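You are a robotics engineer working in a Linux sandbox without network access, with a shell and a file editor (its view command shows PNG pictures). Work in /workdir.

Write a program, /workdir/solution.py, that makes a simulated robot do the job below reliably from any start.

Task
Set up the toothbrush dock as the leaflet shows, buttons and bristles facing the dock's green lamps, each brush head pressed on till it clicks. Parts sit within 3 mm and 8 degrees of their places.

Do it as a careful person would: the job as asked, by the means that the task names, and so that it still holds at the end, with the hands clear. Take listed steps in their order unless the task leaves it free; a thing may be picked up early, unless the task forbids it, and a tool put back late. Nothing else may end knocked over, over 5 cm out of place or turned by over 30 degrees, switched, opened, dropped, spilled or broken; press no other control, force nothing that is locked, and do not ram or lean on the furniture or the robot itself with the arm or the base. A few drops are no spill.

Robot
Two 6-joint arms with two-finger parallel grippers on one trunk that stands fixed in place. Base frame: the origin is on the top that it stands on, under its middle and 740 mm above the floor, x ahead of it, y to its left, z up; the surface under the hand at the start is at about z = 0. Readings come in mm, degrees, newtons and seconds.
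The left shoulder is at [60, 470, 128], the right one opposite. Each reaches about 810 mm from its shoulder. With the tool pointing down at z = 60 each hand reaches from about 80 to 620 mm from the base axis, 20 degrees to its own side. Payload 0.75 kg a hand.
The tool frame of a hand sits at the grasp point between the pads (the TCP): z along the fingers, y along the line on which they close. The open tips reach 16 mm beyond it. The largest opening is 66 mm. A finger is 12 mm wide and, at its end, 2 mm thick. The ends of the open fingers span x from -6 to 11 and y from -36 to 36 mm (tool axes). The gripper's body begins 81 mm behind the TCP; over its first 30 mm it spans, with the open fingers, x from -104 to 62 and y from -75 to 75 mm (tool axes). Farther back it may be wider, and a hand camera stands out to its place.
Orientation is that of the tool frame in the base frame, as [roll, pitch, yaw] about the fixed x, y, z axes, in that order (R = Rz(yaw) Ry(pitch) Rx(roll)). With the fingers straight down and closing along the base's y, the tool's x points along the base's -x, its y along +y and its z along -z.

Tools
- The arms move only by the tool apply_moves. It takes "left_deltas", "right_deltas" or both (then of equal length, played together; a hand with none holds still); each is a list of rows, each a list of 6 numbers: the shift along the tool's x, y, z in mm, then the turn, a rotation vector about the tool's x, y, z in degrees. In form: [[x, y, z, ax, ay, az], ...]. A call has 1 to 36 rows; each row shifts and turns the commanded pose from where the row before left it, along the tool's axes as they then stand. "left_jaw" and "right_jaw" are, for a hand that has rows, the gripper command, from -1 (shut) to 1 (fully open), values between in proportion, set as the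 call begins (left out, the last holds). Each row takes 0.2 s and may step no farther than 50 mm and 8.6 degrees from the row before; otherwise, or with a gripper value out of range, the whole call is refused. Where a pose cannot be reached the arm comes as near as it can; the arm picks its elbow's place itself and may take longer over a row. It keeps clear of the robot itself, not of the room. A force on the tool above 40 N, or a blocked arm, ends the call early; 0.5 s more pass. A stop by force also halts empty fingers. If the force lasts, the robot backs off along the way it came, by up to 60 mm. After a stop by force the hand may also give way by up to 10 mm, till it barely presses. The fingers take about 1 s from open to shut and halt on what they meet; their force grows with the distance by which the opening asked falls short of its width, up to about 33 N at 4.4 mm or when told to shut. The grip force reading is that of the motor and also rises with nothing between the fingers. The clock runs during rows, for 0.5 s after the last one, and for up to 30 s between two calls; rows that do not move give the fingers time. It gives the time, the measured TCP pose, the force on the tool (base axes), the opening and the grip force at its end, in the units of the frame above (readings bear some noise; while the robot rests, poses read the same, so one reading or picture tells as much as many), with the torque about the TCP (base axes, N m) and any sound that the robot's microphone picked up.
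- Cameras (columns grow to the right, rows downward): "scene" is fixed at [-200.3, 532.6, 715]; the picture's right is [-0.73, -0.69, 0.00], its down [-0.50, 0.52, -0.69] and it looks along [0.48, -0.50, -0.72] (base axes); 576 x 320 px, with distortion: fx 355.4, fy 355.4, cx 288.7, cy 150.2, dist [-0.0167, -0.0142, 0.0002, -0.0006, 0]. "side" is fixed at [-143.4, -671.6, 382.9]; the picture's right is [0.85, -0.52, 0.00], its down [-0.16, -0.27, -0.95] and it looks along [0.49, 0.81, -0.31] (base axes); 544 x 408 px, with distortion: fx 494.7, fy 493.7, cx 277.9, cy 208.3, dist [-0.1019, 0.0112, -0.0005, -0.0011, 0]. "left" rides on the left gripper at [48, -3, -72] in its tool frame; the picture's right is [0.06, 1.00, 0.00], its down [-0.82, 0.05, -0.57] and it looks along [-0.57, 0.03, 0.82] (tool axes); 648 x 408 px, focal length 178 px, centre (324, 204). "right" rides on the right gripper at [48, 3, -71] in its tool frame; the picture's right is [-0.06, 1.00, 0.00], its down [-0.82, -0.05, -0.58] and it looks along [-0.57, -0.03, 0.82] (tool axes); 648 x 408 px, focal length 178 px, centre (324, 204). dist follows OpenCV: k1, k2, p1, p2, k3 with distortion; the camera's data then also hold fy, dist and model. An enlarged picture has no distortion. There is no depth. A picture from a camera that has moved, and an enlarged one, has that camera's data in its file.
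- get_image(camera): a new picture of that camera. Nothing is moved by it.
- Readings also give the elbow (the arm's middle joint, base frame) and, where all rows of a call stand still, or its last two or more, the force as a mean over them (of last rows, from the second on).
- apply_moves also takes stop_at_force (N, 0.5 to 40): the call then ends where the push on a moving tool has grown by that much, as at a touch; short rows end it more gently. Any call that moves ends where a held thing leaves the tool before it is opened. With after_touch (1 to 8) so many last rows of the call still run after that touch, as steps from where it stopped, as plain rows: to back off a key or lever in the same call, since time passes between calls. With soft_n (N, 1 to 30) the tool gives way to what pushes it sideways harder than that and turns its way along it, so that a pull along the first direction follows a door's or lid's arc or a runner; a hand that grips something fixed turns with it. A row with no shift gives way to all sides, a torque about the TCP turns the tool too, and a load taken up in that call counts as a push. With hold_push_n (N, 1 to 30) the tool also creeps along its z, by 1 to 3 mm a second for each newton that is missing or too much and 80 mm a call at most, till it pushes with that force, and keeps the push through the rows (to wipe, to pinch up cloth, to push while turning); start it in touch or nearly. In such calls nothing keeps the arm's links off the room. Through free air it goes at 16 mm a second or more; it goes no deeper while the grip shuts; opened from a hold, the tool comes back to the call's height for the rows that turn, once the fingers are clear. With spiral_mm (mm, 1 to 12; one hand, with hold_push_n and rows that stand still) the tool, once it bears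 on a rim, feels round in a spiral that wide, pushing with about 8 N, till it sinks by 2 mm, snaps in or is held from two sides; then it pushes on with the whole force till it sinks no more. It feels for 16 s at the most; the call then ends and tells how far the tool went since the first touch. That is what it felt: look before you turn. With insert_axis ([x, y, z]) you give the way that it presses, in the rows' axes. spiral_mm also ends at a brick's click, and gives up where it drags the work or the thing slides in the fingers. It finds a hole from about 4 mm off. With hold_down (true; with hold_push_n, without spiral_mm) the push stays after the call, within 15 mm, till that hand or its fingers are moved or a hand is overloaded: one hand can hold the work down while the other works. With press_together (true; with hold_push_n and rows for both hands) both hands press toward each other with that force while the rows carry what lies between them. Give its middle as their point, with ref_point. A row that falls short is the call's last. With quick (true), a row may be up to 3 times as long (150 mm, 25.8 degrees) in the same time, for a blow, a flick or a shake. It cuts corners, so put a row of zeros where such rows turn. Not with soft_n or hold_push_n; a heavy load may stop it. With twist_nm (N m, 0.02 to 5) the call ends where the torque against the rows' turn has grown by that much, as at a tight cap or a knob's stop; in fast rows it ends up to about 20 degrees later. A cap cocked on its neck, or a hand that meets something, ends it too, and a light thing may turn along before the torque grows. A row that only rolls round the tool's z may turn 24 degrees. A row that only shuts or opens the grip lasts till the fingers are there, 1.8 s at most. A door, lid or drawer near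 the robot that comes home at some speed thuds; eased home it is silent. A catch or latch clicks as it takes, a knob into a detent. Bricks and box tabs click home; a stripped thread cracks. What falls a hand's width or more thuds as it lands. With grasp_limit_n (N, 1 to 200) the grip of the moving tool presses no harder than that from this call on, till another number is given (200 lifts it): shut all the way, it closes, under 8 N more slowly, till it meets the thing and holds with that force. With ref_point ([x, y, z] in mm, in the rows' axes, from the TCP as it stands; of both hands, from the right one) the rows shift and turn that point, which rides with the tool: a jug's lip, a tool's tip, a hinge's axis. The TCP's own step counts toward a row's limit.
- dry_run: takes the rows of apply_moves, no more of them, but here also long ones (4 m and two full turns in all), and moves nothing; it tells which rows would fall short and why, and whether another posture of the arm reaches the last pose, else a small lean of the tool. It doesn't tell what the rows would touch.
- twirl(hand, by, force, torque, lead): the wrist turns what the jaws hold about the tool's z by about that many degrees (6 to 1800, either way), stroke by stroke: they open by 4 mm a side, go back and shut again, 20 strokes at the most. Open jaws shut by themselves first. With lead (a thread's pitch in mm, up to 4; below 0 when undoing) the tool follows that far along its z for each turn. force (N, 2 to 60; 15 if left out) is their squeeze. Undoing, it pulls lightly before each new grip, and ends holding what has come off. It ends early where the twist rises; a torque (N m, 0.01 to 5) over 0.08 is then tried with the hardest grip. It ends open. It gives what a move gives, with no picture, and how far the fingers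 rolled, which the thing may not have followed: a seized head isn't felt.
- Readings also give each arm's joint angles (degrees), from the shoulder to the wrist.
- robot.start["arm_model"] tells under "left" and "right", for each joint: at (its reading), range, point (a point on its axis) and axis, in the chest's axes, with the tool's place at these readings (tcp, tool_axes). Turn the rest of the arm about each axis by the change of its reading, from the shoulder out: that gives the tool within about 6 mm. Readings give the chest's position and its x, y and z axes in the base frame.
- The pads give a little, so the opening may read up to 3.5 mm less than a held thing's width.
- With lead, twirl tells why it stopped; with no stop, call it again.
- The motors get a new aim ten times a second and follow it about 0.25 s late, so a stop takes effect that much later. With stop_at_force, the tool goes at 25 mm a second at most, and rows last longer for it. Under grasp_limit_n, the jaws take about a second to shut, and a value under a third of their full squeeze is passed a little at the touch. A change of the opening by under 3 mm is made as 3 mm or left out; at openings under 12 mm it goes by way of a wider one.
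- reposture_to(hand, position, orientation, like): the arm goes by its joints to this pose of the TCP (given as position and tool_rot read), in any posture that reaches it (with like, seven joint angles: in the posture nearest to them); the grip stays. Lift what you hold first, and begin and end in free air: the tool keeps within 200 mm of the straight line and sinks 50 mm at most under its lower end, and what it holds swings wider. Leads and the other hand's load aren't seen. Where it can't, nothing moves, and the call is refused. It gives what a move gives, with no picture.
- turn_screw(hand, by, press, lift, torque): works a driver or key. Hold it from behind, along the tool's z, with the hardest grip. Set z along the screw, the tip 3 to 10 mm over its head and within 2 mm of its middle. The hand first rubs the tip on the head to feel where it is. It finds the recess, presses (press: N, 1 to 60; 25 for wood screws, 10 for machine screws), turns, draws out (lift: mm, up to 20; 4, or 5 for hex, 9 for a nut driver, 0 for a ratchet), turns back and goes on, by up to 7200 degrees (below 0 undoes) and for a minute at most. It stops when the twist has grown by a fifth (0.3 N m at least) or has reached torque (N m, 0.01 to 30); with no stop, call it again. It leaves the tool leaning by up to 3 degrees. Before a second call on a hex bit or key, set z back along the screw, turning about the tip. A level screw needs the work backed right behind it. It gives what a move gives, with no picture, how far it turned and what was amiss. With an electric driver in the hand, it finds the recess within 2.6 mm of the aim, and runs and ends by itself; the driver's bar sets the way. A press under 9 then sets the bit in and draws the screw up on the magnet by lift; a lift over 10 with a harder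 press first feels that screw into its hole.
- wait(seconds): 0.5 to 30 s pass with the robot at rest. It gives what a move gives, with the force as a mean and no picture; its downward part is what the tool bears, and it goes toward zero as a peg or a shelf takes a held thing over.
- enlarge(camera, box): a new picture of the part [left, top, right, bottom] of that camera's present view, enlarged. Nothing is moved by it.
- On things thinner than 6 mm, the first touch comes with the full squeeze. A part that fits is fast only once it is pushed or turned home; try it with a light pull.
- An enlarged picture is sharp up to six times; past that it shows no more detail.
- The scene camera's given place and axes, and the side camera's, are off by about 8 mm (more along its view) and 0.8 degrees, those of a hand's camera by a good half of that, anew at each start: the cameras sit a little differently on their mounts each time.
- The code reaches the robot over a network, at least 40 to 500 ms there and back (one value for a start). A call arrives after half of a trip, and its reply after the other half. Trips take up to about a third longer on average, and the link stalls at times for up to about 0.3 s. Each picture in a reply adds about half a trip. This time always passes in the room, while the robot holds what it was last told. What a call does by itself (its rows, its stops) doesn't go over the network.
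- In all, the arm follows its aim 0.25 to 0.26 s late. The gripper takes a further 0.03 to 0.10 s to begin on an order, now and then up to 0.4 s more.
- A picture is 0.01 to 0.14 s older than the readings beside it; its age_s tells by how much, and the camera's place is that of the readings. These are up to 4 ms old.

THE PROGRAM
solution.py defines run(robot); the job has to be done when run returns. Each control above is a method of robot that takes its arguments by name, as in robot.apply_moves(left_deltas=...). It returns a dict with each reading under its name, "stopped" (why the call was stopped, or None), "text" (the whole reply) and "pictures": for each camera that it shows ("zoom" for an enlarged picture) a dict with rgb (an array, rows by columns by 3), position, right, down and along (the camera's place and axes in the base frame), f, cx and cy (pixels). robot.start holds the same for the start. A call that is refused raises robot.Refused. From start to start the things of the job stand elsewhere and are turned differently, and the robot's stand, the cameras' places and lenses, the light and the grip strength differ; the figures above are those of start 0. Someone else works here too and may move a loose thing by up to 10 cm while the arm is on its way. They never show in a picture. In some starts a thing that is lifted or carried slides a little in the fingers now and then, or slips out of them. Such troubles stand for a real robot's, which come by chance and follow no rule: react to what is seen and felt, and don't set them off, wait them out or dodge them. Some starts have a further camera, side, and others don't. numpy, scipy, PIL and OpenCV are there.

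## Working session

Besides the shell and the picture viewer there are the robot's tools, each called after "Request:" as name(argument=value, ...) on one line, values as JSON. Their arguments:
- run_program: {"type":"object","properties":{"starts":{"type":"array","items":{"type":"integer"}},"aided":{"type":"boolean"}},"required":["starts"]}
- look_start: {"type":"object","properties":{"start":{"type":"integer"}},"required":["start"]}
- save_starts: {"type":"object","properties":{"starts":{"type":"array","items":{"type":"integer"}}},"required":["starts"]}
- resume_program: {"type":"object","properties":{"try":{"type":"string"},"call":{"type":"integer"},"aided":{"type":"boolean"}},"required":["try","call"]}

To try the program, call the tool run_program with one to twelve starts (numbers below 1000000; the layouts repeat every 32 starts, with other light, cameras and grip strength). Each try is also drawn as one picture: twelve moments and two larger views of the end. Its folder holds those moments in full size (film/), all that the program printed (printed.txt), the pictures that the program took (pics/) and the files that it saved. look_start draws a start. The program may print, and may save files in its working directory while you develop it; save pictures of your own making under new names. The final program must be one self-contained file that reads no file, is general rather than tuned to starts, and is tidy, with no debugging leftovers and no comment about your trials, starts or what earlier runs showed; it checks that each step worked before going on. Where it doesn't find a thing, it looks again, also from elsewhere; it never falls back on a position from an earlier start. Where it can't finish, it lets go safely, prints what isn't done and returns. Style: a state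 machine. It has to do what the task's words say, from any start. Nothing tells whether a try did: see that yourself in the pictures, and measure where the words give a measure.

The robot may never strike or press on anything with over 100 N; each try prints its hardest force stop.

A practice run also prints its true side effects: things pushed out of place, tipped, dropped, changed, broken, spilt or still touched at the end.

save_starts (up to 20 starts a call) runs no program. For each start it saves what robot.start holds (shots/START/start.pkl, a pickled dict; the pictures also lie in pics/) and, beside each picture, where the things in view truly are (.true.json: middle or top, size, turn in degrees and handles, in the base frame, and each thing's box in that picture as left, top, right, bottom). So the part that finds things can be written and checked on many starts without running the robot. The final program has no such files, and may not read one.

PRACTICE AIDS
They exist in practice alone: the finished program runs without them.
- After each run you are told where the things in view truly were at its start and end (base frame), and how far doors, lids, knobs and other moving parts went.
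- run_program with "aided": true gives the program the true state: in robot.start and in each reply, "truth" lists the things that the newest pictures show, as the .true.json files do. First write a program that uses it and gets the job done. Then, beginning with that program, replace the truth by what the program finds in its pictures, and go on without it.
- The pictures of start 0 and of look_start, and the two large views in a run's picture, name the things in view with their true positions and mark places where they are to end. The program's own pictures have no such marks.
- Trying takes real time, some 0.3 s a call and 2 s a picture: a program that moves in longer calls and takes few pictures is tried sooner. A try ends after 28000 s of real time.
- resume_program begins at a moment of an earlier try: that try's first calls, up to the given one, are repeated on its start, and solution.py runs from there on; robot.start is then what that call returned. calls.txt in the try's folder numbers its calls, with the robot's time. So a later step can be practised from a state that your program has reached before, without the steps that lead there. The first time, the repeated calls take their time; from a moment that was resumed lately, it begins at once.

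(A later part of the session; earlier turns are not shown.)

```bash
cd /workdir/dev && cat m5_arm.py m6_space.py
```

```text
from m4_parts import *  # BUILD-DROP
from m0_dev import *  # BUILD-DROP
# ---------------------------------------------------------------- arms and their calibration

PLAY = np.array([0.1, 0.75, 0.38, 0.28, 0.38, 0.16])        # degrees by which a moving joint trails its command
REST_SCATTER = spread_of(0.1, 0.3, 0.22, 0.2, 0.25, 0.15)     # degrees by which it comes to rest off the expected place
STIFFNESS = np.array([0.75, 4.6, 3.9, 0.7, 0.65, 0.2])      # N m per degree
CAMERA_MOUNT = {"left": step_of([47.4, -2.8, -72.35, -28.1, -26.45, 83.66]), "right": step_of([47.35, 2.9, -70.9, -26.87, -28.54, 90.22])}
ARM_DOUBT = np.array([4, 4, 4, 0.5, 0.5, 0.5] + [2.2] * 6 + [0.01, 0.15, 0.15, 0.3, 0.3, 0.01] + [0.9, 0.9, 0.9, 0.4, 0.4, 0.4])
CAMERA_NOISE = spread_of(0.5, 0.5, 0.5, 0.12, 0.12, 0.12)
FULL_OPENING = 66.0


class Interrupted(Exception):
    """A move ended before its last row, or the thing in the hand is gone."""


class Arm:
    """An arm: where its fingers and camera truly are, and moves that allow for the play in its joints."""

    def __init__(self, robot, side):
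        self.robot, self.side = robot, side
        self.eye = CAMERA_MOUNT[side]   # the camera, seen from the fingers
        self.set_errors(np.zeros(len(ARM_DOUBT)))
        self.load, self.in_hand, self.held_width = None, None, 0.0
        self.heard_click = False
        self.take(robot.start)
        self.resync()

    def set_errors(self, errors):
        """Errors of the base's pose, the joints' zeros, their sag under weight, and the camera's mount."""
        self.errors = errors
        self.base = pose(SHOULDER[self.side]) @ step_of(errors[:6]) @ pose(-SHOULDER[self.side])
        self.wrist = self.eye @ step_of(errors[18:])

    def bent(self, q):
        return q + self.errors[6:12] + self.errors[12:18] * weight_torques(self.side, q)

    def camera_at(self, q):
        return self.base @ fk(self.side, self.bent(q)) @ self.wrist

    def tool_at(self, q):
        return self.camera_at(q) @ inv(self.eye)

    def joints_for(self, T):
        q = ik(self.side, inv(self.base) @ T @ self.eye @ inv(self.wrist)) - self.errors[6:12]
        return q - self.errors[12:18] * weight_torques(self.side, q)

    def camera_rates(self, q):
        """How the camera's pose, in its own axes, changes with each of the errors."""
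        camera = fk(self.side, self.bent(q)) @ self.wrist
        joints = adjoint(pose(R=camera[:3, :3].T)) @ jacobian(self.side, self.bent(q), camera[:3, 3])
        return np.hstack([adjoint(inv(camera) @ pose(SHOULDER[self.side])), joints, joints * weight_torques(self.side, q), np.eye(6)])

    @property
    def tool(self):
        return self.tool_at(self.q)

    @property
    def dropped(self):
        return self.load is not None and self.opening < self.held_width - max(1.5, 0.35 * self.held_width)

    def take(self, reply):
        turn = Rotation.from_euler("xyz", reply[self.side + "_tool_rot"], degrees=True)
        self.q = ik(self.side, pose(reply[self.side + "_position"], turn.as_matrix()))
        self.opening = float(reply[self.side + "_gripper_width"])
        self.force = np.array(reply[self.side + "_force"], float)
        if self.load:
            self.load.put(self.tool @ self.in_hand)
        self.listen(reply)

    def listen(self, reply):
        self.heard_click |= any("heard" in line and ("snap" in line or "click" in line) for line in reply["text"].splitlines())

    def resync(self):
        """Takes the command to stand where the arm does."""
        self.command, self.goal, self.lead, self.trim = self.q.copy(), self.q.copy(), np.zeros(6), np.zeros(6)
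        J = jacobian(self.side, self.q, np.zeros(3))
        self.command_doubt = 36 * J @ REST_SCATTER @ J.T

    def send(self, commands, opening=None, **options):
        """Plays a list of joint commands as rows."""
        rows = []
        for command in commands:
            whole = six(inv(fk(self.side, self.command)) @ fk(self.side, command))
            parts = 1 + int(max(np.linalg.norm(whole[:3]) / 45, np.linalg.norm(whole[3:]) / 8.2))
            poses = fk(self.side, np.linspace(self.command, command, parts + 1))
            rows += six(inv(poses[:-1]) @ poses[1:]).tolist()
            self.command = np.array(command)
        if opening is not None:
            options[self.side + "_jaw"] = float(np.clip(2 * opening / FULL_OPENING - 1, -1, 1))
        for first in range(0, len(rows), 36):
            reply = self.robot.apply_moves(**{self.side + "_deltas": rows[first:first + 36]}, **options)
            self.take(reply)
            trace_move(self, reply, len(rows))  # DEV
            if reply["stopped"] or "out of reach" in reply["text"]:
                self.resync()
                raise Interrupted(reply["stopped"] or "a pose was out of reach")
            if self.dropped:
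                self.goal = self.command - self.lead - self.trim
                raise Interrupted("the fingers are empty")

    def follow(self, path, pace=30.0, **options):
        """Goes through a list of joint angles at so many mm a row, each joint led by its play."""
        commands = []
        for q in path:
            ends = fk(self.side, np.linspace(self.goal, q, 5))
            steps = six(inv(ends[:-1]) @ ends[1:])
            length = max(np.linalg.norm(steps[:, :3], axis=1).sum() / pace, np.linalg.norm(steps[:, 3:], axis=1).sum() / min(7.0, pace / 2))
            for point in np.linspace(self.goal, q, 2 + int(length))[1:]:
                self.lead = np.clip(self.lead + 10 * (point - self.goal), -PLAY, PLAY)
                self.goal = point
                commands.append(point + self.lead + self.trim)
        self.send(commands + commands[-1:], **options)

    def travel(self, path, pace=30.0, **options):
        """A move through free air; what is left of the way then shows where the command truly stands."""
        self.trim = np.zeros(6)
        self.follow(path, pace, **options)
        J = jacobian(self.side, self.q, np.zeros(3))
        noise = J @ REST_SCATTER @ J.T
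        gain = self.command_doubt @ np.linalg.inv(self.command_doubt + noise)
        self.command = self.command + np.linalg.solve(J, gain @ J @ np.clip(self.q - self.goal, -3, 3))
        self.command_doubt = (np.eye(6) - gain) @ self.command_doubt + 0.002 * noise

    def correct(self, gain, goal=None):
        """Takes part of what the joints still lack into the next commands."""
        self.trim = self.trim + gain * np.clip((self.goal if goal is None else goal) - self.q, -1.5, 1.5)

    def slide(self, *ends, pace=15.0, **options):
        """Takes the tool along straight ways from the last goal through these poses."""
        poses = [self.tool_at(self.goal)]
        for end in ends:
            way = six(inv(poses[-1]) @ end)
            count = 1 + int(max(np.linalg.norm(way[:3]) / (0.95 * pace), np.linalg.norm(way[3:]) / 6))
            poses += [poses[-1] @ step_of(way * k / count) for k in range(1, count + 1)]
        path = self.joints_for(np.array(poses[1:]))
        if joint_room(path).min() < -0.4:
            raise Interrupted("the way is out of reach")
        self.follow(path, pace, **options)

    def settle(self, T, tolerance, point=(0, 0, 0), tries=4, rise=10.0):
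        """Comes to rest at a pose from above, every joint leaning the way that it will go on; the miss counts at a point of the tool."""
        q, above = self.joints_for(np.array([T, shifted(T, rise * UP)]))
        if joint_room(np.array([q, above])).min() < -0.4:
            raise Interrupted("the place is out of reach")
        way = np.where(q < above, -1, 1) * np.maximum(np.abs(q - above), 0.25)
        for attempt in range(tries):
            self.follow([q - way, q], 6.0)
            miss = np.r_[carry(self.tool, point) - carry(T, point), six(self.tool @ inv(T))[3:]]
            trace("settle", miss, self.goal - self.q)  # DEV
            if max(np.linalg.norm(miss[:2]), abs(miss[2]) / 3, np.linalg.norm(miss[3:])) < tolerance:
                return
            if attempt < tries - 1:
                self.correct(0.7 if attempt == 0 else 0.45)

    def push(self, T, force, point):
        """Aims at a pose, with the joints' commands so far ahead that the tool pushes with this force at a point."""
        ahead = np.degrees(jacobian(self.side, self.q, point)[:3].T @ force) / 1000 / STIFFNESS
        self.goal = self.joints_for(T)
        self.send(list(np.linspace(self.command, self.goal + self.lead + self.trim + ahead, 4)[[1, 2, 3, 3]]))

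    def relax(self):
        """Brings the command back to where the arm stands, so that it stops pressing."""
        self.goal, self.lead, self.trim = self.q.copy(), np.zeros(6), np.zeros(6)
        self.send(list(np.linspace(self.command, self.goal, 3)[1:]))

    def set_opening(self, opening, **options):
        self.send([self.command] * 5, opening, **options)


class Calibration:
    """Fits the errors of both arms, and the places of the things that they saw, to all sightings at once."""

    def __init__(self, arms):
        self.arms, self.marks, self.sightings = arms, [], []
        self.cov = np.diag(np.tile(ARM_DOUBT ** 2, len(arms)))

    def _rates(self, arm, q, seen, mark):
        rates = np.zeros((6, len(self.arms) * len(ARM_DOUBT) + 3 * len(self.marks)))
        first = self.arms.index(arm) * len(ARM_DOUBT)
        rates[:, first:first + len(ARM_DOUBT)] = adjoint(inv(seen)) @ arm.camera_rates(q)
        if mark is not None:
            first = len(self.arms) * len(ARM_DOUBT) + 3 * mark
            rates[:, first:first + 3] = -np.eye(6)[:, [0, 1, 5]]
        return rates

    def doubt(self, arm, q, T, mark=None, last_view=None):
        """Covariance, in a thing's axes, of where it appears to this arm's camera, given its mark or its last view."""
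        seen = inv(arm.camera_at(q)) @ T
        rates = self._rates(arm, q, seen, mark)
        if mark is None and last_view:
            rates -= self._rates(*last_view, inv(last_view[0].camera_at(last_view[1])) @ T, None)
        return rates @ self.cov @ rates.T + 2 * moved_spread(inv(seen), CAMERA_NOISE)

    def add(self, arm, q, fit, mark=None):
        """Takes in the sighting of a thing that stands on the table, and returns the number of its mark."""
        seen = inv(arm.camera_at(q)) @ fit.T
        if mark is None:
            mark = len(self.marks)
            self.marks.append(upright(*fit.T[:2, 3], 0, yaw_of(fit.T)))
        info = fit.info / 1.5
        weight = info @ np.linalg.inv(np.eye(6) + moved_spread(inv(seen), CAMERA_NOISE) @ info)
        self.sightings.append((arm, q, seen, (weight + weight.T) / 2 / max(1.0, fit.miss / 0.33) ** 6, mark))
        for _ in range(3):
            self._improve()
        return mark

    def _improve(self):
        errors = np.concatenate([arm.errors for arm in self.arms] + [np.zeros(3 * len(self.marks))])
        prior = np.concatenate([np.tile(ARM_DOUBT ** -2, len(self.arms)), np.full(3 * len(self.marks), 1e-6)])
        normal, pull = np.diag(prior), prior * errors
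        for arm, q, seen, weight, mark in self.sightings:
            miss, rates = six(inv(self.marks[mark]) @ arm.camera_at(q) @ seen), self._rates(arm, q, seen, mark)
            normal += rates.T @ weight @ rates
            pull += rates.T @ weight @ miss
        self.cov = np.linalg.inv(normal)
        errors -= self.cov @ pull
        for k, arm in enumerate(self.arms):
            arm.set_errors(errors[k * len(ARM_DOUBT):(k + 1) * len(ARM_DOUBT)])
        for k, (x, y, yaw) in enumerate(errors[len(self.arms) * len(ARM_DOUBT):].reshape(-1, 3)):
            self.marks[k] = self.marks[k] @ upright(x, y, 0, yaw)


from m5_arm import *  # BUILD-DROP
from scipy.sparse.csgraph import dijkstra  # BUILD-TOP
# ---------------------------------------------------------------- free space and ways through it

FINGER_LEVELS = (2.0, 10.0, 20.0, 32.0, 46.0, 62.0, 80.0)   # mm from the tips
TIP_BALLS = 12
HAND_BALLS = np.array([(x, y, -97, 16) for x in (-18, 18) for y in (-46, -16, 16, 46)]
                      + [(52, 0, -81, 20), (-78, 0, -123, 29), (-45, 0, -132, 20), (0, 0, -135, 34), (0, 0, -172, 36), (0, 0, -205, 40)], float)
JOINT_COST = np.array([1.0, 1.0, 0.8, 0.4, 0.4, 0.3])
FAR = 60.0


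def hand_balls(opening):
    """Balls that fill the hand, in the tool's frame; those of the fingertips come first."""
    balls = []
    for up in FINGER_LEVELS:
        radius = min(0.9 + 0.175 * up, 12.5)
        for x in np.linspace(-1.4 - 0.36 * min(up, 66) + radius, 8.6 + 0.2 * min(up, 66) - radius, 3):
            balls += [(x, s * (opening / 2 + 0.1 * up + radius), 16 - up, radius) for s in (-1, 1)]
    return np.vstack([balls, HAND_BALLS])


def link_points(arm, q):
    """Shoulder, elbow and wrist."""
    return carry(arm.base, chain(arm.side, arm.bent(q))[1][..., 1:4, :])


def arm_rods(arm):
    """Rods that fill an arm: foot, turret, upper arm, forearm and hand."""
    shoulder, elbow, wrist = link_points(arm, arm.goal)
    foot, hand = shoulder * (1, 1, 0), carry(arm.tool_at(arm.goal), (0, 0, -50))
    return [(foot, foot + 45 * UP, 112), (foot, shoulder, 65), (shoulder, elbow, 55), (elbow, wrist, 50), (wrist, hand, 95)]


class Space:
    """The room that one arm has among the things and the other arm."""

    def __init__(self, arm, other, placed, floor=0.0):
        self.arm, self.floor = arm, floor
        placed = [(piece, T @ offset) for thing, T in placed for piece, offset in thing.pieces]
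        self.boxes = [(inv(T @ place), half) for thing, T in placed for place, half in thing.boxes]
        self.rods = [(*carry(T, [a, b]), r) for thing, T in placed for a, b, r in thing.rods]
        self.rods += [(a, b, r + 20) for a, b, r in arm_rods(other)] if other else []
        self.own_base = arm_rods(arm)[:2]

    def gaps(self, q, opening, load=np.zeros((0, 4)), tips_may_touch=False):
        """For each set of joint angles, the gap to the table and to each obstacle."""
        balls = np.vstack([hand_balls(opening), load])
        shoulder, elbow, wrist = np.moveaxis(link_points(self.arm, q), -2, 0)
        links = [elbow + k * (wrist - elbow) for k in (0, 0.2, 0.4, 0.6, 0.8)] + [shoulder + k * (elbow - shoulder) for k in (0.5, 0.75)]
        points = np.concatenate([carry(self.arm.tool_at(q), balls[:, :3]), np.stack(links, 1)], 1)
        radii = np.concatenate([balls[:, 3], (52, 45, 40, 40, 40, 45, 48)])
        heights = (points[..., 2] - radii)[:, TIP_BALLS if tips_may_touch else 0:-2]
        gaps = [heights.min(1) - self.floor] + [self._to_rod(points[:, :-7], radii[:-7], *rod) for rod in self.own_base]
        return np.minimum(np.column_stack(gaps + self._to_obstacles(points, radii)), FAR)

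    def room_for(self, points, radii):
        """The least gap between each set of balls and the obstacles."""
        return np.min(self._to_obstacles(points, radii), 0)

    def _to_obstacles(self, points, radii):
        gaps = []
        low, high = points.min((0, 1)) - FAR - 50, points.max((0, 1)) + FAR + 50
        for back, half in self.boxes:
            local = np.abs(carry(back, points)) - half
            gaps.append((np.sqrt(np.square(np.maximum(local, 0)).sum(-1)) - radii).min(1))
        for a, b, r in self.rods:
            near = (np.minimum(a, b) - r < high).all() and (np.maximum(a, b) + r > low).all()
            gaps.append(self._to_rod(points, radii, a, b, r) if near else np.full(len(points), FAR))
        return gaps

    @staticmethod
    def _to_rod(points, radii, a, b, r):
        d = points - a
        along = d @ (b - a)
        share = np.clip(along / ((b - a) @ (b - a)), 0, 1)
        square = np.einsum("ijk,ijk->ij", d, d) - 2 * share * along + share ** 2 * ((b - a) @ (b - a))
        return (np.sqrt(np.maximum(square, 0)) - r - radii).min(1)

    def route(self, start, end, opening, load=np.zeros((0, 4))):
        """A list of joint angles that leads from start to end, as wide of everything as it can, or None."""
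        nodes = np.vstack([start, end, self._by_ways(start, end)])
        room = self.gaps(nodes, opening, load)
        for margin in (30.0, 18.0, 10.0):
            keep = room.min(1) >= margin
            keep[:2] = True
            path = self._search(nodes[keep], room[:2], margin, opening, load)
            if path is not None:
                return path
        return None

    def _by_ways(self, start, end):
        shares, rises, outwards = mesh((0, 0.2, 0.5, 0.8, 1), (25, 70, 130, 200), (-130, -60, 0, 70))
        tools = self.arm.tool_at(start + shares[:, None] * (end - start))
        radial = unit((tools[:, :3, 3] - SHOULDER[self.arm.side]) * (1, 1, 0))
        regular = self.arm.joints_for(shifted(tools, rises[:, None] * UP + outwards[:, None] * radial))
        dice = np.random.default_rng(0)
        mixed = start + dice.random((90, 6)) * (end - start) + dice.normal(size=(90, 6)) * (10, 14, 18, 6, 12, 20) - (0, 12, 8, 0, 0, 0)
        nodes = np.vstack([regular, mixed])
        nodes = nodes[joint_room(nodes) > 0.5]
        leans = self.arm.tool_at(np.vstack([start, end, nodes]))[:, 2, 2]
        return nodes[leans[2:] < max(leans[0], leans[1], -0.85) + 0.05]

    def _search(self, nodes, end_room, margin, opening, load):
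        cost = np.linalg.norm((nodes[:, None] - nodes[None]) * JOINT_COST, axis=2) + 6.0
        checked = set()
        for _ in range(70):
            total, before = dijkstra(cost, indices=0, return_predecessors=True)
            if not np.isfinite(total[1]):
                return None
            order = [1]
            while order[0] != 0:
                order.insert(0, before[order[0]])
            for a, b in zip(order, order[1:]):
                if (a, b) not in checked:
                    sweep = np.abs(nodes[b] - nodes[a]) @ (8, 8, 7, 4, 5, 2)
                    shares = np.linspace(0, 1, 3 + int(sweep / 22))
                    needed = margin
                    for node, gone in ((a, shares), (b, 1 - shares)):
                        if node < 2:
                            needed = np.minimum(needed, end_room[node] - 2.5 + 0.06 * sweep * gone[:, None])
                    if (self.gaps(nodes[a] + shares[:, None] * (nodes[b] - nodes[a]), opening, load) < needed).any():
                        cost[a, b] = cost[b, a] = 0
                        break
                    checked.add((a, b))
            else:
                return list(nodes[order[1:]])
        return None


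def posture_cost(q):
    """Dislike of joint limits and of a stretched arm; infinite out of reach."""
    room = joint_room(q)
    cost = 3 * ramp(room, 7, 0) ** 2 + 3 * ramp(q[..., 2], 45, 14) ** 2
    return np.where(room > 0.6, cost, np.inf)


# ---------------------------------------------------------------- grasps

PAD = np.array([3.6, 0.0, 12.0])   # middle of the pads' ends, in the tool's frame
TILTS = (0, -10, 10, -20, 20, -28, 28, -35, 35, -41, 41, 47)


class Grasps:
    """Ways to hold a thing: tool poses in its frame, the widths held, the openings to come with, and their drawbacks."""

    def __init__(self, R, points, width, opening, cost):
        self.tools = pose(points - R @ PAD, R)
        self.width, self.opening, self.cost = (np.broadcast_to(v, len(R)).astype(float) for v in (width, opening, cost))

    def __add__(self, other):
        for name in ("tools", "width", "opening", "cost"):
            setattr(self, name, np.concatenate([getattr(self, name), getattr(other, name)]))
        return self


def pads_above(clear, tilt):
    """Height of the pads when the lowest corner of the fingertips is just clear of a level."""
    return clear + (16 - PAD[2]) * np.cos(np.radians(tilt)) + 5 * np.abs(np.sin(np.radians(tilt)))


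def grasps_of(thing, T):
    """All grasps worth trying on a thing that lies or stands like this."""
    if thing.kind == "tray":
        return tray_grasps()
    if thing.kind != "ring" and lean_of(T) > 40:
        return lying_grasps(thing, T)
    heading, tilt = mesh(np.arange(-180, 180, 10), TILTS)
    R, off_front = tool_down(heading, tilt), np.abs(wrap(heading + 90))
    if thing.kind == "ring":
        return Grasps(R, np.outer(pads_above(1.8, tilt), UP), 23.0, 40.0, 0.0)
    if thing.kind == "head":
        return Grasps(R, np.outer(pads_above(14.0, tilt), UP), 15.0, 36.0, 0.6 * np.abs(np.cos(np.radians(off_front))))
    over_button = np.abs(off_front - 90) < 49
    return Grasps(R, np.outer(pads_above(106.0, tilt), UP), 26.5, 44.0, np.where(over_button, np.inf, 3.0 * (off_front > 90) + np.abs(np.sin(np.radians(off_front)))))


def lying_grasps(thing, T):
    """Grasps from above on a handle or head that has fallen over, leaning so that it can be stood up again."""
    height, width = (120.0, 26.0) if thing.kind == "handle" else (20.0, 14.5)
    up = T[2, :3]
    turn, tilt = mesh((0, 180), (42, 47, 52, 60, 70))
    R = tool_down(np.degrees(np.arctan2(-up[1], -up[0])) + turn, np.where(turn == 0, tilt, -tilt))
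    return Grasps(R, height * UP + 0.06 * width * R[:, :, 2] * (1, 1, 0), width, width + 20, 0.0)


def tray_grasps():
    x, heading, tilt = mesh((0, -20, 20, -45, 45, -70, 70), (0, 180), TILTS)
    grasps = Grasps(tool_down(heading, tilt), np.column_stack([x, 0 * x, pads_above(3.5, tilt)]), 56.0, FULL_OPENING, (x / 22) ** 2)
    x, y, heading, tilt = mesh((0, -35, 35, -70, 70), (-26.8, 26.8), (0, 180), TILTS)
    grasps += Grasps(tool_down(heading, tilt), np.column_stack([x, y, pads_above(4.5, tilt)]), 2.5, 20.0, 25 + (x / 22) ** 2)
    x, heading, tilt = mesh((-84.8, 84.8), (-90, 90), TILTS)
    return grasps + Grasps(tool_down(heading, tilt), np.column_stack([x, 0 * x, pads_above(4.5, tilt)]), 2.5, 20.0, 45.0)


# ---------------------------------------------------------------- choosing arm, grasp and, where needed, a place to put a part down on the way

RISE_OVER = {"tray": 60.0, "handle": 88.0, "ring": 60.0, "head": 88.0}   # lift that clears a part, or takes it clear of its seat
RELAY_COST = 9.0


def likenesses_of(thing):
    """The turns about its axis that leave a thing as it was."""
    return pose(R=spin(2, np.arange(0.0, 360.0, {"ring": 10, "tray": 180}.get(thing.kind, 360))))


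def reach_cost(arm, tools, rise):
    lean = np.degrees(np.arccos(np.clip(-tools[..., 2, 2], -1, 1)))
    return posture_cost(arm.joints_for(tools)) + 0.3 * posture_cost(arm.joints_for(shifted(tools, rise * UP))) + (lean / 15) ** 2


def hand_cost(space, tools, openings, rise):
    """Cost of having the open hand at each of these poses; infinite where it doesn't fit or reach."""
    cost = reach_cost(space.arm, tools, rise)
    for opening in np.unique(openings):
        rows = np.flatnonzero((openings == opening) & np.isfinite(cost))
        if len(rows):
            gaps = space.gaps(space.arm.joints_for(tools[rows]), opening, tips_may_touch=True)
            cost[rows] += np.where(gaps.min(1) < 1.5, np.inf, (6 * ramp(gaps, 18, 0) ** 3).sum(1))
    return cost


class Plan:
    """One move of a part by one arm: to its seat, or else to a spot on the table."""

    def __init__(self, cost, arm, grasps, k, spot=None):
        self.cost, self.arm, self.spot = cost, arm, spot
        self.tool, self.width, self.opening = grasps.tools[k], grasps.width[k], grasps.opening[k]


class Planner:
    def __init__(self, arms, others, part, seat):
        self.arms, self.others, self.part, self.seat = arms, others, part, seat
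        self.rise = RISE_OVER[part.kind]

    def space(self, arm, T):
        return Space(arm, None, self.others + [(self.part, T)])

    def costs_at(self, arm, T, grasps, rows=slice(None)):
        return hand_cost(self.space(arm, T), T @ grasps.tools[rows], grasps.opening[rows], self.rise)

    def seat_costs(self, arm, grasps):
        """For each grasp, the cost at the seat, with the part turned in the best of the ways that look alike."""
        cost = self.costs_at(arm, self.seat, grasps) + grasps.cost
        if self.part.kind in ("ring", "tray"):
            twins = likenesses_of(self.part)[:, None] @ grasps.tools
            order = {key.tobytes(): k for k, key in enumerate(grasps.tools.round(3) + 0.0)}
            cost = np.min([cost[[order[key.tobytes()] for key in twin.round(3) + 0.0]] for twin in twins], 0)
        return cost

    def best(self, barred=()):
        """The cheapest plan, or None; barred lists (arm, tool pose in the part's frame) that did not work."""
        grasps, picks, plans = grasps_of(self.part, self.part.T), {}, []
        for arm in self.arms:
            picks[arm] = self.costs_at(arm, self.part.T, grasps) + 0.3 * grasps.cost
            for tool in [tool for who, tool in barred if who is arm]:
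                picks[arm] += 20.0 * (np.abs(grasps.tools - tool)[:, :3, :3].max((1, 2)) < 0.3)
            if np.isfinite(picks[arm]).any():
                total = picks[arm] + self.seat_costs(arm, grasps)
                plans.append(Plan(total.min(), arm, grasps, total.argmin()))
        least = min(cost.min() for cost in picks.values())
        if plans and min(plan.cost for plan in plans) > least + RELAY_COST:
            plans += self.relays(grasps, picks)
        return min((plan for plan in plans if np.isfinite(plan.cost)), key=lambda plan: plan.cost, default=None)

    def free_spots(self):
        """Poses on the table where the part can stand clear of everything, and how crowded they are."""
        x, y, yaw = mesh(np.arange(100, 470, 35), np.arange(-385, 390, 35), np.arange(0, 360, 360 if self.part.kind == "ring" else 30))
        spots = pose(np.column_stack([x, y, 0 * x]), spin(2, yaw))
        room = Space(self.arms[0], None, self.others).room_for(carry(spots, self.part.balls[:, :3]), self.part.balls[:, 3])
        return spots[room > 18], 3 * ramp(room[room > 18], FAR, 18) ** 2

    def spot_for(self, arm, opening):
        """The best spot for the part as the arm now holds it, or None."""
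        spots, crowding = self.free_spots()
        tools = spots @ inv(arm.in_hand)
        hope = reach_cost(arm, tools, self.rise) + crowding + np.linalg.norm(spots[:, :3, 3] - self.part.T[:3, 3], axis=1) / 100
        rows = np.argsort(hope)[:25]
        cost = [hope[k] + hand_cost(self.space(arm, spots[k]), tools[k, None], np.array([opening]), self.rise)[0] for k in rows]
        return spots[rows[np.argmin(cost)]] if np.isfinite(cost).any() else None

    def relays(self, grasps, picks):
        spots, crowding = self.free_spots()
        later = grasps_of(self.part, EYE)
        legs = [[self._leg(arm, grasps, picks[arm], spots) for arm in self.arms],
                [self._leg(arm, later, self.seat_costs(arm, later), spots) for arm in self.arms]]
        hope = crowding + sum(np.min([leg[-1] for leg in pair], 0) for pair in legs)
        plans, tried = [], []
        for s in np.argsort(hope):
            if not np.isfinite(hope[s]) or len(tried) > 40 or any(plan.cost < hope[s] + RELAY_COST + 1.5 for plan in plans):
                break
            if sum(np.array_equal(spots[s, :3, 3], place) for place in tried) >= 3:
                continue
            tried.append(spots[s, :3, 3])
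            first, second = ([(cost + self.costs_at(arm, spots[s], held, rows), arm, rows) for arm, held, rows, cost, _ in pair if len(rows)] for pair in legs)
            total, arm, rows = min(first, key=lambda leg: leg[0].min())
            plans.append(Plan(total.min() + min(leg[0].min() for leg in second) + crowding[s] + RELAY_COST, arm, grasps, rows[total.argmin()], spots[s]))
        return plans

    def _leg(self, arm, grasps, cost, spots):
        """The most promising grasps for one leg of a relay, and the least that the leg may cost at each spot."""
        rows = np.argsort(cost)[:48:2]
        rows = rows[np.isfinite(cost[rows])]
        hope = (reach_cost(arm, spots[:, None] @ grasps.tools[rows], self.rise) + cost[rows]).min(1) if len(rows) else np.full(len(spots), np.inf)
        return arm, grasps, rows, cost[rows], hope
```

```bash
cd /workdir/dev && sed -n 276,293p m8_job.py; cat m2_shape.py | sed -n 1,161p; cat ed.py; cat dev_trace.py
```

```text
        trace("guesses", thing.name, [(round(score, 2), six(T).round()) for score, T in guesses(evidence)])  # DEV
        yield from (T for score, T in guesses(evidence) if self.is_free(thing, T))
        thing.rests_on = support

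    def find(self, thing, views):
        for T in self.candidates(thing, views):
            arm = self.inspect(thing, T, self.arms_near(T))
            if arm:
                holder = thing.holder
                in_holder = holder and holder.T is not None and np.linalg.norm((holder.T @ np.array(holder.slots) - thing.T)[:, :3, 3], axis=1).min() < 7
                thing.rests_on, level = (holder, holder.slots[0][2, 3]) if in_holder else (None, 0.0)
                thing.level = level if abs(thing.T[2, 3] - level) < 3.5 and lean_of(thing.T) < 3 else None
                for step in self.steps:
                    if step.part is thing and step.on_base:
                        self.judge(step, arm)
                return

    def remeasure(self, arm, thing, cov, focus=None):
from m1_kin import *  # BUILD-DROP
from scipy.spatial import ConvexHull  # BUILD-TOP
# ---------------------------------------------------------------- shapes

WHITE, BLACK, SLATE, STEEL, WOOD, PINK, TEAL, YELLOW, GREEN, ORANGE, LAMP, BUTTON, SHADED, ROUNDED = range(14)


def box_corners(size, centre):
    signs = np.array([[a, b, c] for a in (-1, 1) for b in (-1, 1) for c in (-1, 1)])
    return signs * np.asarray(size, float) / 2 + centre


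class Shape:
    """A rigid thing: the outlines that it shows to a camera and the solids that block a view."""

    def __init__(self, plain=False):
        self.plain = plain               # of one colour, so that only its outer contour shows
        self.edges = np.zeros((0, 15))   # point, tangent, two face normals, fillet radius, stuff, marking
        self.skin = np.zeros((0, 9))     # round surfaces: centre, axis, radius, slope, stuff
        self.hulls, self.cones, self.corners = [], [], np.zeros((0, 3))
        self.bore = None                 # radius, lower and upper end of a hole along z
        self.cover = self                # the shape with which it hides other things

    def _add(self, p, t, n1, n2, fillet, stuff, marking):
        cols = [np.broadcast_to(np.asarray(v, float), p.shape) for v in (p, unit(t), unit(n1), unit(n2))]
        self.edges = np.vstack([self.edges, np.hstack(cols + [np.tile([fillet, stuff, marking], (len(p), 1))])])
        return self

    def line(self, a, b, n1, n2, stuff, gap, fillet=0.0, marking=False):
        """Edge between two faces; a marking lies on face n1 and has its outside towards n2."""
        a, b = np.asarray(a, float), np.asarray(b, float)
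        n = max(2, int(round(np.linalg.norm(b - a) / gap)))
        return self._add(a + np.outer((np.arange(n) + 0.5) / n, b - a), b - a, n1, n2, fillet, stuff, marking)

    def circle(self, radius, z, n1, n2, stuff, count, fillet=0.0, marking=False, frame=EYE):
        """Round edge about the frame's z; its face normals are given as (radial, axial)."""
        a = (np.arange(count) + 0.5) * 2 * np.pi / count
        R = frame[:3, :3]
        out, axis = np.column_stack([np.cos(a), np.sin(a), 0 * a]) @ R.T, R[:, 2]
        return self._add(frame[:3, 3] + radius * out + z * axis, np.cross(axis, out),
                         n1[0] * out + n1[1] * axis, n2[0] * out + n2[1] * axis, fillet, stuff, marking)

    def patch(self, size, frame, stuff, gap, hollow=False):
        """Rectangular marking in the frame's x-y plane; a hollow one has the stuff around it."""
        pts = carry(frame, [[a * size[0] / 2, b * size[1] / 2, 0] for a, b in ((-1, -1), (1, -1), (1, 1), (-1, 1))])
        for a, b in zip(pts, np.roll(pts, -1, 0)):
            self.line(a, b, frame[:3, 2], np.cross(a - b if hollow else b - a, frame[:3, 2]), stuff, gap, marking=True)
        return self

    def solid(self, points):
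        planes = np.unique(ConvexHull(points).equations.round(5), axis=0)
        self.hulls.append(planes)
        self.corners = np.vstack([self.corners, points])
        return self

    def box(self, size, centre, stuff, gap, fillet=0.0, solid=True):
        half, axes = np.asarray(size, float) / 2 - fillet, np.eye(3)
        for k in range(3):
            i, j = (k + 1) % 3, (k + 2) % 3
            for si in (-1, 1):
                for sj in (-1, 1):
                    mid = np.asarray(centre) + si * half[i] * axes[i] + sj * half[j] * axes[j]
                    self.line(mid - half[k] * axes[k], mid + half[k] * axes[k], si * axes[i], sj * axes[j], stuff, gap, fillet)
        if solid:
            self.solid(box_corners(np.asarray(size) - 0.6 * fillet, centre))
        return self

    def turned(self, profile, stuff, gap, count=24, frame=EYE, solid=True):
        """Body of revolution about the frame's z; the profile runs upwards as (radius, z)."""
        profile = np.asarray(profile, float)
        normals = [(0, -1)] + [tuple(unit([z1 - z0, r0 - r1])) for (r0, z0), (r1, z1) in zip(profile, profile[1:])] + [(0, 1)]
        for (r, z), n1, n2 in zip(profile, normals, normals[1:]):
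            self.circle(r, z, n1, n2, stuff, count, frame=frame)
            self.corners = np.vstack([self.corners, carry(frame, box_corners((2 * r, 2 * r, 0), (0, 0, z))[::2])])
        for (r0, z0), (r1, z1) in zip(profile, profile[1:]):
            n = int(round((z1 - z0) / gap))
            for k in (np.arange(n) + 0.5) / max(n, 1):
                centre = carry(frame, (0, 0, z0 + k * (z1 - z0)))
                self.skin = np.vstack([self.skin, np.r_[centre, frame[:3, 2], r0 + k * (r1 - r0), (r1 - r0) / (z1 - z0), stuff]])
            if solid:
                self.cones.append((inv(frame), r0, z0, r1, z1))
        return self

    def blur_below(self, z):
        """Leaves out the outline below a height."""
        self.edges, self.skin = self.edges[self.edges[:, 2] > z], self.skin[self.skin[:, 2] > z]

    def outline(self, eye):
        """Points of the visible outline, the outward normals of their sight planes, and the stuff inside."""
        p, t, n1, n2 = (self.edges[:, k:k + 3] for k in (0, 3, 6, 9))
        fillet, stuff, marking = self.edges[:, 12:].T
        v = eye - p
        v = v - t * (v * t).sum(1, keepdims=True)
        dist, v = np.linalg.norm(v, axis=1), unit(v)
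        m = np.cross(t, v)
        m *= np.where((m * np.where(marking[:, None] > 0, n2, n1 + n2)).sum(1) < 0, -1, 1)[:, None]
        sine = np.clip(fillet / np.maximum(dist, 1e-6), 0, 1)
        m = m * np.sqrt(1 - sine ** 2)[:, None] + v * sine[:, None]
        f1, f2 = (v * n1).sum(1) - sine, (v * n2).sum(1) - sine
        seen = np.where(marking > 0, f1 > 0.08, f1 * f2 < 0)
        points, normals, stuffs = [(p + fillet[:, None] * m)[seen]], [m[seen]], [stuff[seen]]
        if len(self.skin):
            c, axis, r, slope = self.skin[:, :3], self.skin[:, 3:6], self.skin[:, 6], self.skin[:, 7]
            along = ((eye - c) * axis).sum(1)
            aside = eye - c - axis * along[:, None]
            cosine = (r + slope * along) / np.maximum(np.linalg.norm(aside, axis=1), 1e-6)
            seen, cosine = np.abs(cosine) < 0.95, np.clip(cosine, -1, 1)[:, None]
            for sign in (-1, 1):
                out = unit(aside) * cosine + sign * np.cross(axis, unit(aside)) * np.sqrt(1 - cosine ** 2)
                points.append((c + r[:, None] * out)[seen])
                normals.append(unit(out - slope[:, None] * axis)[seen])
                stuffs.append(self.skin[seen, 8])
        points, normals, stuffs = np.vstack(points), np.vstack(normals), np.concatenate(stuffs).astype(int)
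        depth = -200.0 if self.plain else 1.5
        free = ~self.blocks(eye, points + 0.35 * normals + depth * unit(eye - points), -0.1)
        return points[free], normals[free], stuffs[free]

    def blocks(self, eye, points, margin):
        """Which lines of sight from the eye to these points pass through the thing, grown by a margin."""
        hit = np.zeros(len(points), bool)
        for planes in self.hulls:
            start, rate = planes[:, :3] @ eye + planes[:, 3] - margin, (points - eye) @ planes[:, :3].T
            cut = -start / np.where(np.abs(rate) < 1e-9, 1e-9, rate)
            hit |= np.where(rate < -1e-9, cut, 0).max(1, initial=0) < np.where(rate >= -1e-9, cut, 1).min(1, initial=1)
        for back, r0, z0, r1, z1 in self.cones:
            e = carry(back, eye)
            d = carry(back, points) - e
            dz = np.where(np.abs(d[:, 2]) < 1e-9, 1e-9, d[:, 2])
            grow = max(margin, 0)
            ta, tb = (z0 - grow - e[2]) / dz, (z1 + grow - e[2]) / dz
            lo, hi = np.maximum(np.minimum(ta, tb), 0), np.minimum(np.maximum(ta, tb), 1)
            k = (r1 - r0) / (z1 - z0 + 2 * grow)
            ra, rb = r0 + margin + k * (e[2] - z0 + grow), k * dz
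            A, B = d[:, 0] ** 2 + d[:, 1] ** 2 - rb ** 2, d[:, :2] @ e[:2] - ra * rb
            nearest = np.clip(-B / np.where(np.abs(A) < 1e-9, 1e-9, A), lo, hi)
            depth = np.min([A * t * t + 2 * B * t for t in (lo, hi, nearest)], 0) + e[0] ** 2 + e[1] ** 2 - ra ** 2
            hit |= (lo < hi) & (depth < 0)
        if self.bore:
            d = points - eye
            ends = eye + d * np.clip((np.array(self.bore[1:])[:, None] - eye[2]) / (d[:, 2] + 1e-9), 0, 1)[..., None]
            hit &= np.linalg.norm(ends[..., :2], axis=-1).max(0) > self.bore[0] - margin
        return hit


class Stack:
    """Shapes that sit fast on each other, each with its pose, seen as one."""

    def __init__(self, pieces):
        self.pieces = pieces

    def outline(self, eye):
        found = []
        for shape, T in self.pieces:
            points, normals, stuffs = shape.outline(carry(inv(T), eye))
            points, normals = carry(T, points), normals @ T[:3, :3].T
            free, lifted = np.ones(len(points), bool), points + 0.35 * normals + 1.5 * unit(eye - points)
            for other, place in self.pieces:
                if other is not shape:
                    free &= ~other.blocks(carry(inv(place), eye), carry(inv(place), lifted), 0.2)
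            found.append((points[free], normals[free], stuffs[free]))
        return [np.concatenate(column) for column in zip(*found)]
def sub(f,a,b,n=1):
    f='/workdir/dev/'+f; s=open(f).read(); assert s.count(a)>=1,(f,a); assert n==0 or s.count(a)==n,(f,a,s.count(a)); open(f,'w').write(s.replace(a,b))
import pickle, time, os
np.set_printoptions(precision=2, suppress=True, linewidth=220)
_LOG = open('log.txt', 'w'); _T0 = time.time(); _N = {'fit': 0, 'call': 0, 't': 0, 'truth': {}}
def trace(*a):
    print(f"[{_N['call']} t{_N['t']:.0f}]", *[round(x, 2) if isinstance(x, float) else x for x in a], file=_LOG, flush=True)
def trace_move(arm, reply, rows):
    trace('   mv', arm.side[0], rows, arm.tool[:3, 3].round(), 'err', arm.goal - arm.q, 'cmd', arm.command - arm.q, 'q', arm.q.round(), 'F', arm.force.round(), 'w', arm.opening, reply['stopped'] or '',
          _extra(reply))
    if _extra(reply): trace('TEXT', _extra(reply))
def _extra(reply): return ' | '.join(l for l in reply['text'].splitlines() if not l.startswith(('t:', 'left_', 'right_', 'chest', 'left joints', 'right joints')))
def _true(t, T):
    c = carry(T, t.middle); tr = [x for x in _N.get('now') or [] if all(w in x['name'] for w in t.name.split()[:2])]
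    if not tr: return ''
    x = min(tr, key=lambda x: np.linalg.norm(x['centre'] - c))
    return f"true {np.round(x['centre'], 1).tolist()} {x['yaw']:.0f}" + ''.join(f' {k}={v}' for k, v in x.items() if k not in ('name', 'centre', 'yaw', 'box', 'size'))
def trace_fit(pics, thing, T, cov, others, fit, starts):
    _N['fit'] += 1; n = _N['fit']; pic = pics[0]
    trace(' fit', n, thing.name, pic.arm.side[0], f'share {fit.share:.2f} n {fit.count} miss {fit.miss:.2f} sur {fit.surprise:.1f} f {pic.f:.0f}', 'moved', six(inv(T) @ fit.T), _true(thing, fit.T))
    os.makedirs('fits', exist_ok=True)
    pickle.dump(dict(pics=[dict(png=cv2.imencode('.png', p.raw.astype(np.uint8))[1], gain=(p.rgb.sum((0, 1)) / p.raw.sum((0, 1))), f=p.f, centre=p.centre, camera=p.camera) for p in pics],
                     name=thing.name, faced=thing.faced, T=T, cov=cov, fit=fit.T, share=fit.share, starts=np.array(starts), opening=pic.opening, tool=pic.arm.tool_at(pic.q),
                     riders=[(t.name, o) for t, o in thing.riders.items()], others=[(t.name, t.T) for t in _N['job'].eyes.known(thing) if any(s is t.shape for s, _ in others)]), open(f'fits/{n}.pkl', 'wb'))
def trace_state(job, state):
    _N['job'] = job
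    trace('STATE', state.name, job.step.part.name if job.step else '', f'real {time.time() - _T0:.0f} cpu {time.process_time():.0f}')
    os.makedirs('st', exist_ok=True)
    if not os.path.exists(f"st/{_N['call']}.pkl"): _Out(open(f"st/{_N['call']}.pkl", 'wb'), job).dump((job, state, _N['call'], _N['truth']))
class _Out(pickle.Pickler):
    def __init__(s, f, job): super().__init__(f); s.job = job
    def persistent_id(s, o):
        if isinstance(o, type) and globals().get(o.__name__) is o and o.__module__ == __name__: return ('cls', o.__name__)
        if isinstance(o, _Spy): return ('robot',)
        if isinstance(o, Shape): return ('shape', [t.name + '-' * (t.faceless is o) for t in s.job.things if o in (t.shape, t.faceless)][0])
        if isinstance(o, np.ndarray) and o.size > 200000: return ('big',)
class _In(pickle.Unpickler):
    def __init__(s, f, robot):
        super().__init__(f); s.robot = robot
        L = [make_pole(), make_dock(), make_leaflet(), make_tray(), *make_holders()] + [make_handle(c) for c, _ in BRUSHES] + [make_ring(c) for _, c in BRUSHES] + [make_head(k) for k in (1, 2, 3)]
        s.shapes = {t.name: t.shape for t in L} | {t.name + '-': t.faceless for t in L}
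    def persistent_load(s, p):
        return globals()[p[1]] if p[0] == 'cls' else s.robot if p[0] == 'robot' else s.shapes[p[1]] if p[0] == 'shape' else None
def _resume(robot, path):
    job, state, _N['call'], _N['truth'] = _In(open(path, 'rb'), _Spy(robot)).load()
    _N['fit'] = 1000; job.run(state)
def trace_trouble(e):
    import traceback
    trace('INTERRUPTED', e) if isinstance(e, Interrupted) else trace('BUG', traceback.format_exc())
def trace_plan(job):
    p = job.plan; T = job.step.part.T @ p.tool
    trace('PLAN', job.step.part.name, p.arm.side, f'cost {p.cost:.1f} lean {180 - lean_of(T):.0f}', 'q', p.arm.joints_for(T).round(), 'spot', None if p.spot is None else six(p.spot).round())
def trace_survey(job):
    for t in job.things[1:]:
        if t.T is None: trace('  survey', t.name, None); continue
        c = carry(t.T, t.middle); tr = [x for x in _N['truth'].values() if all(w in x['name'] for w in t.name.split()[:2])]
        tr = min(tr, key=lambda x: np.linalg.norm(x['centre'] - c)) if tr else None
        trace('  survey', t.name, t.T[:3, 3].round(1), round(yaw_of(t.T), 1), round(lean_of(t.T), 1), *(('off', (c - tr['centre'])[:2].round(1), round(wrap(yaw_of(t.T) - tr['yaw']), 1)) if tr else ()))
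    for a in job.arms: trace('  errors', a.errors)
    for arm, q, seen, w, mark in job.eyes.calibration.sightings: trace('  resid', arm.side[0], mark, q.round(), six(inv(job.eyes.calibration.marks[mark]) @ arm.camera_at(q) @ seen))
class _Spy:
    def __init__(s, robot): s._r = robot; s.start = robot.start; s.Refused = robot.Refused; s._see(robot.start)
    def _see(s, r):
        _N['t'] = r.get('t', _N['t']); _N['now'] = r.get('truth')
        for x in r.get('truth') or []: _N['truth'][x['name'] + (str(x['centre']) if 'head' in x['name'] else '')] = x
    def __getattr__(s, k):
        def call(**a):
            _N['call'] += 1; r = getattr(s._r, k)(**a); s._see(r); return r
        return call
```

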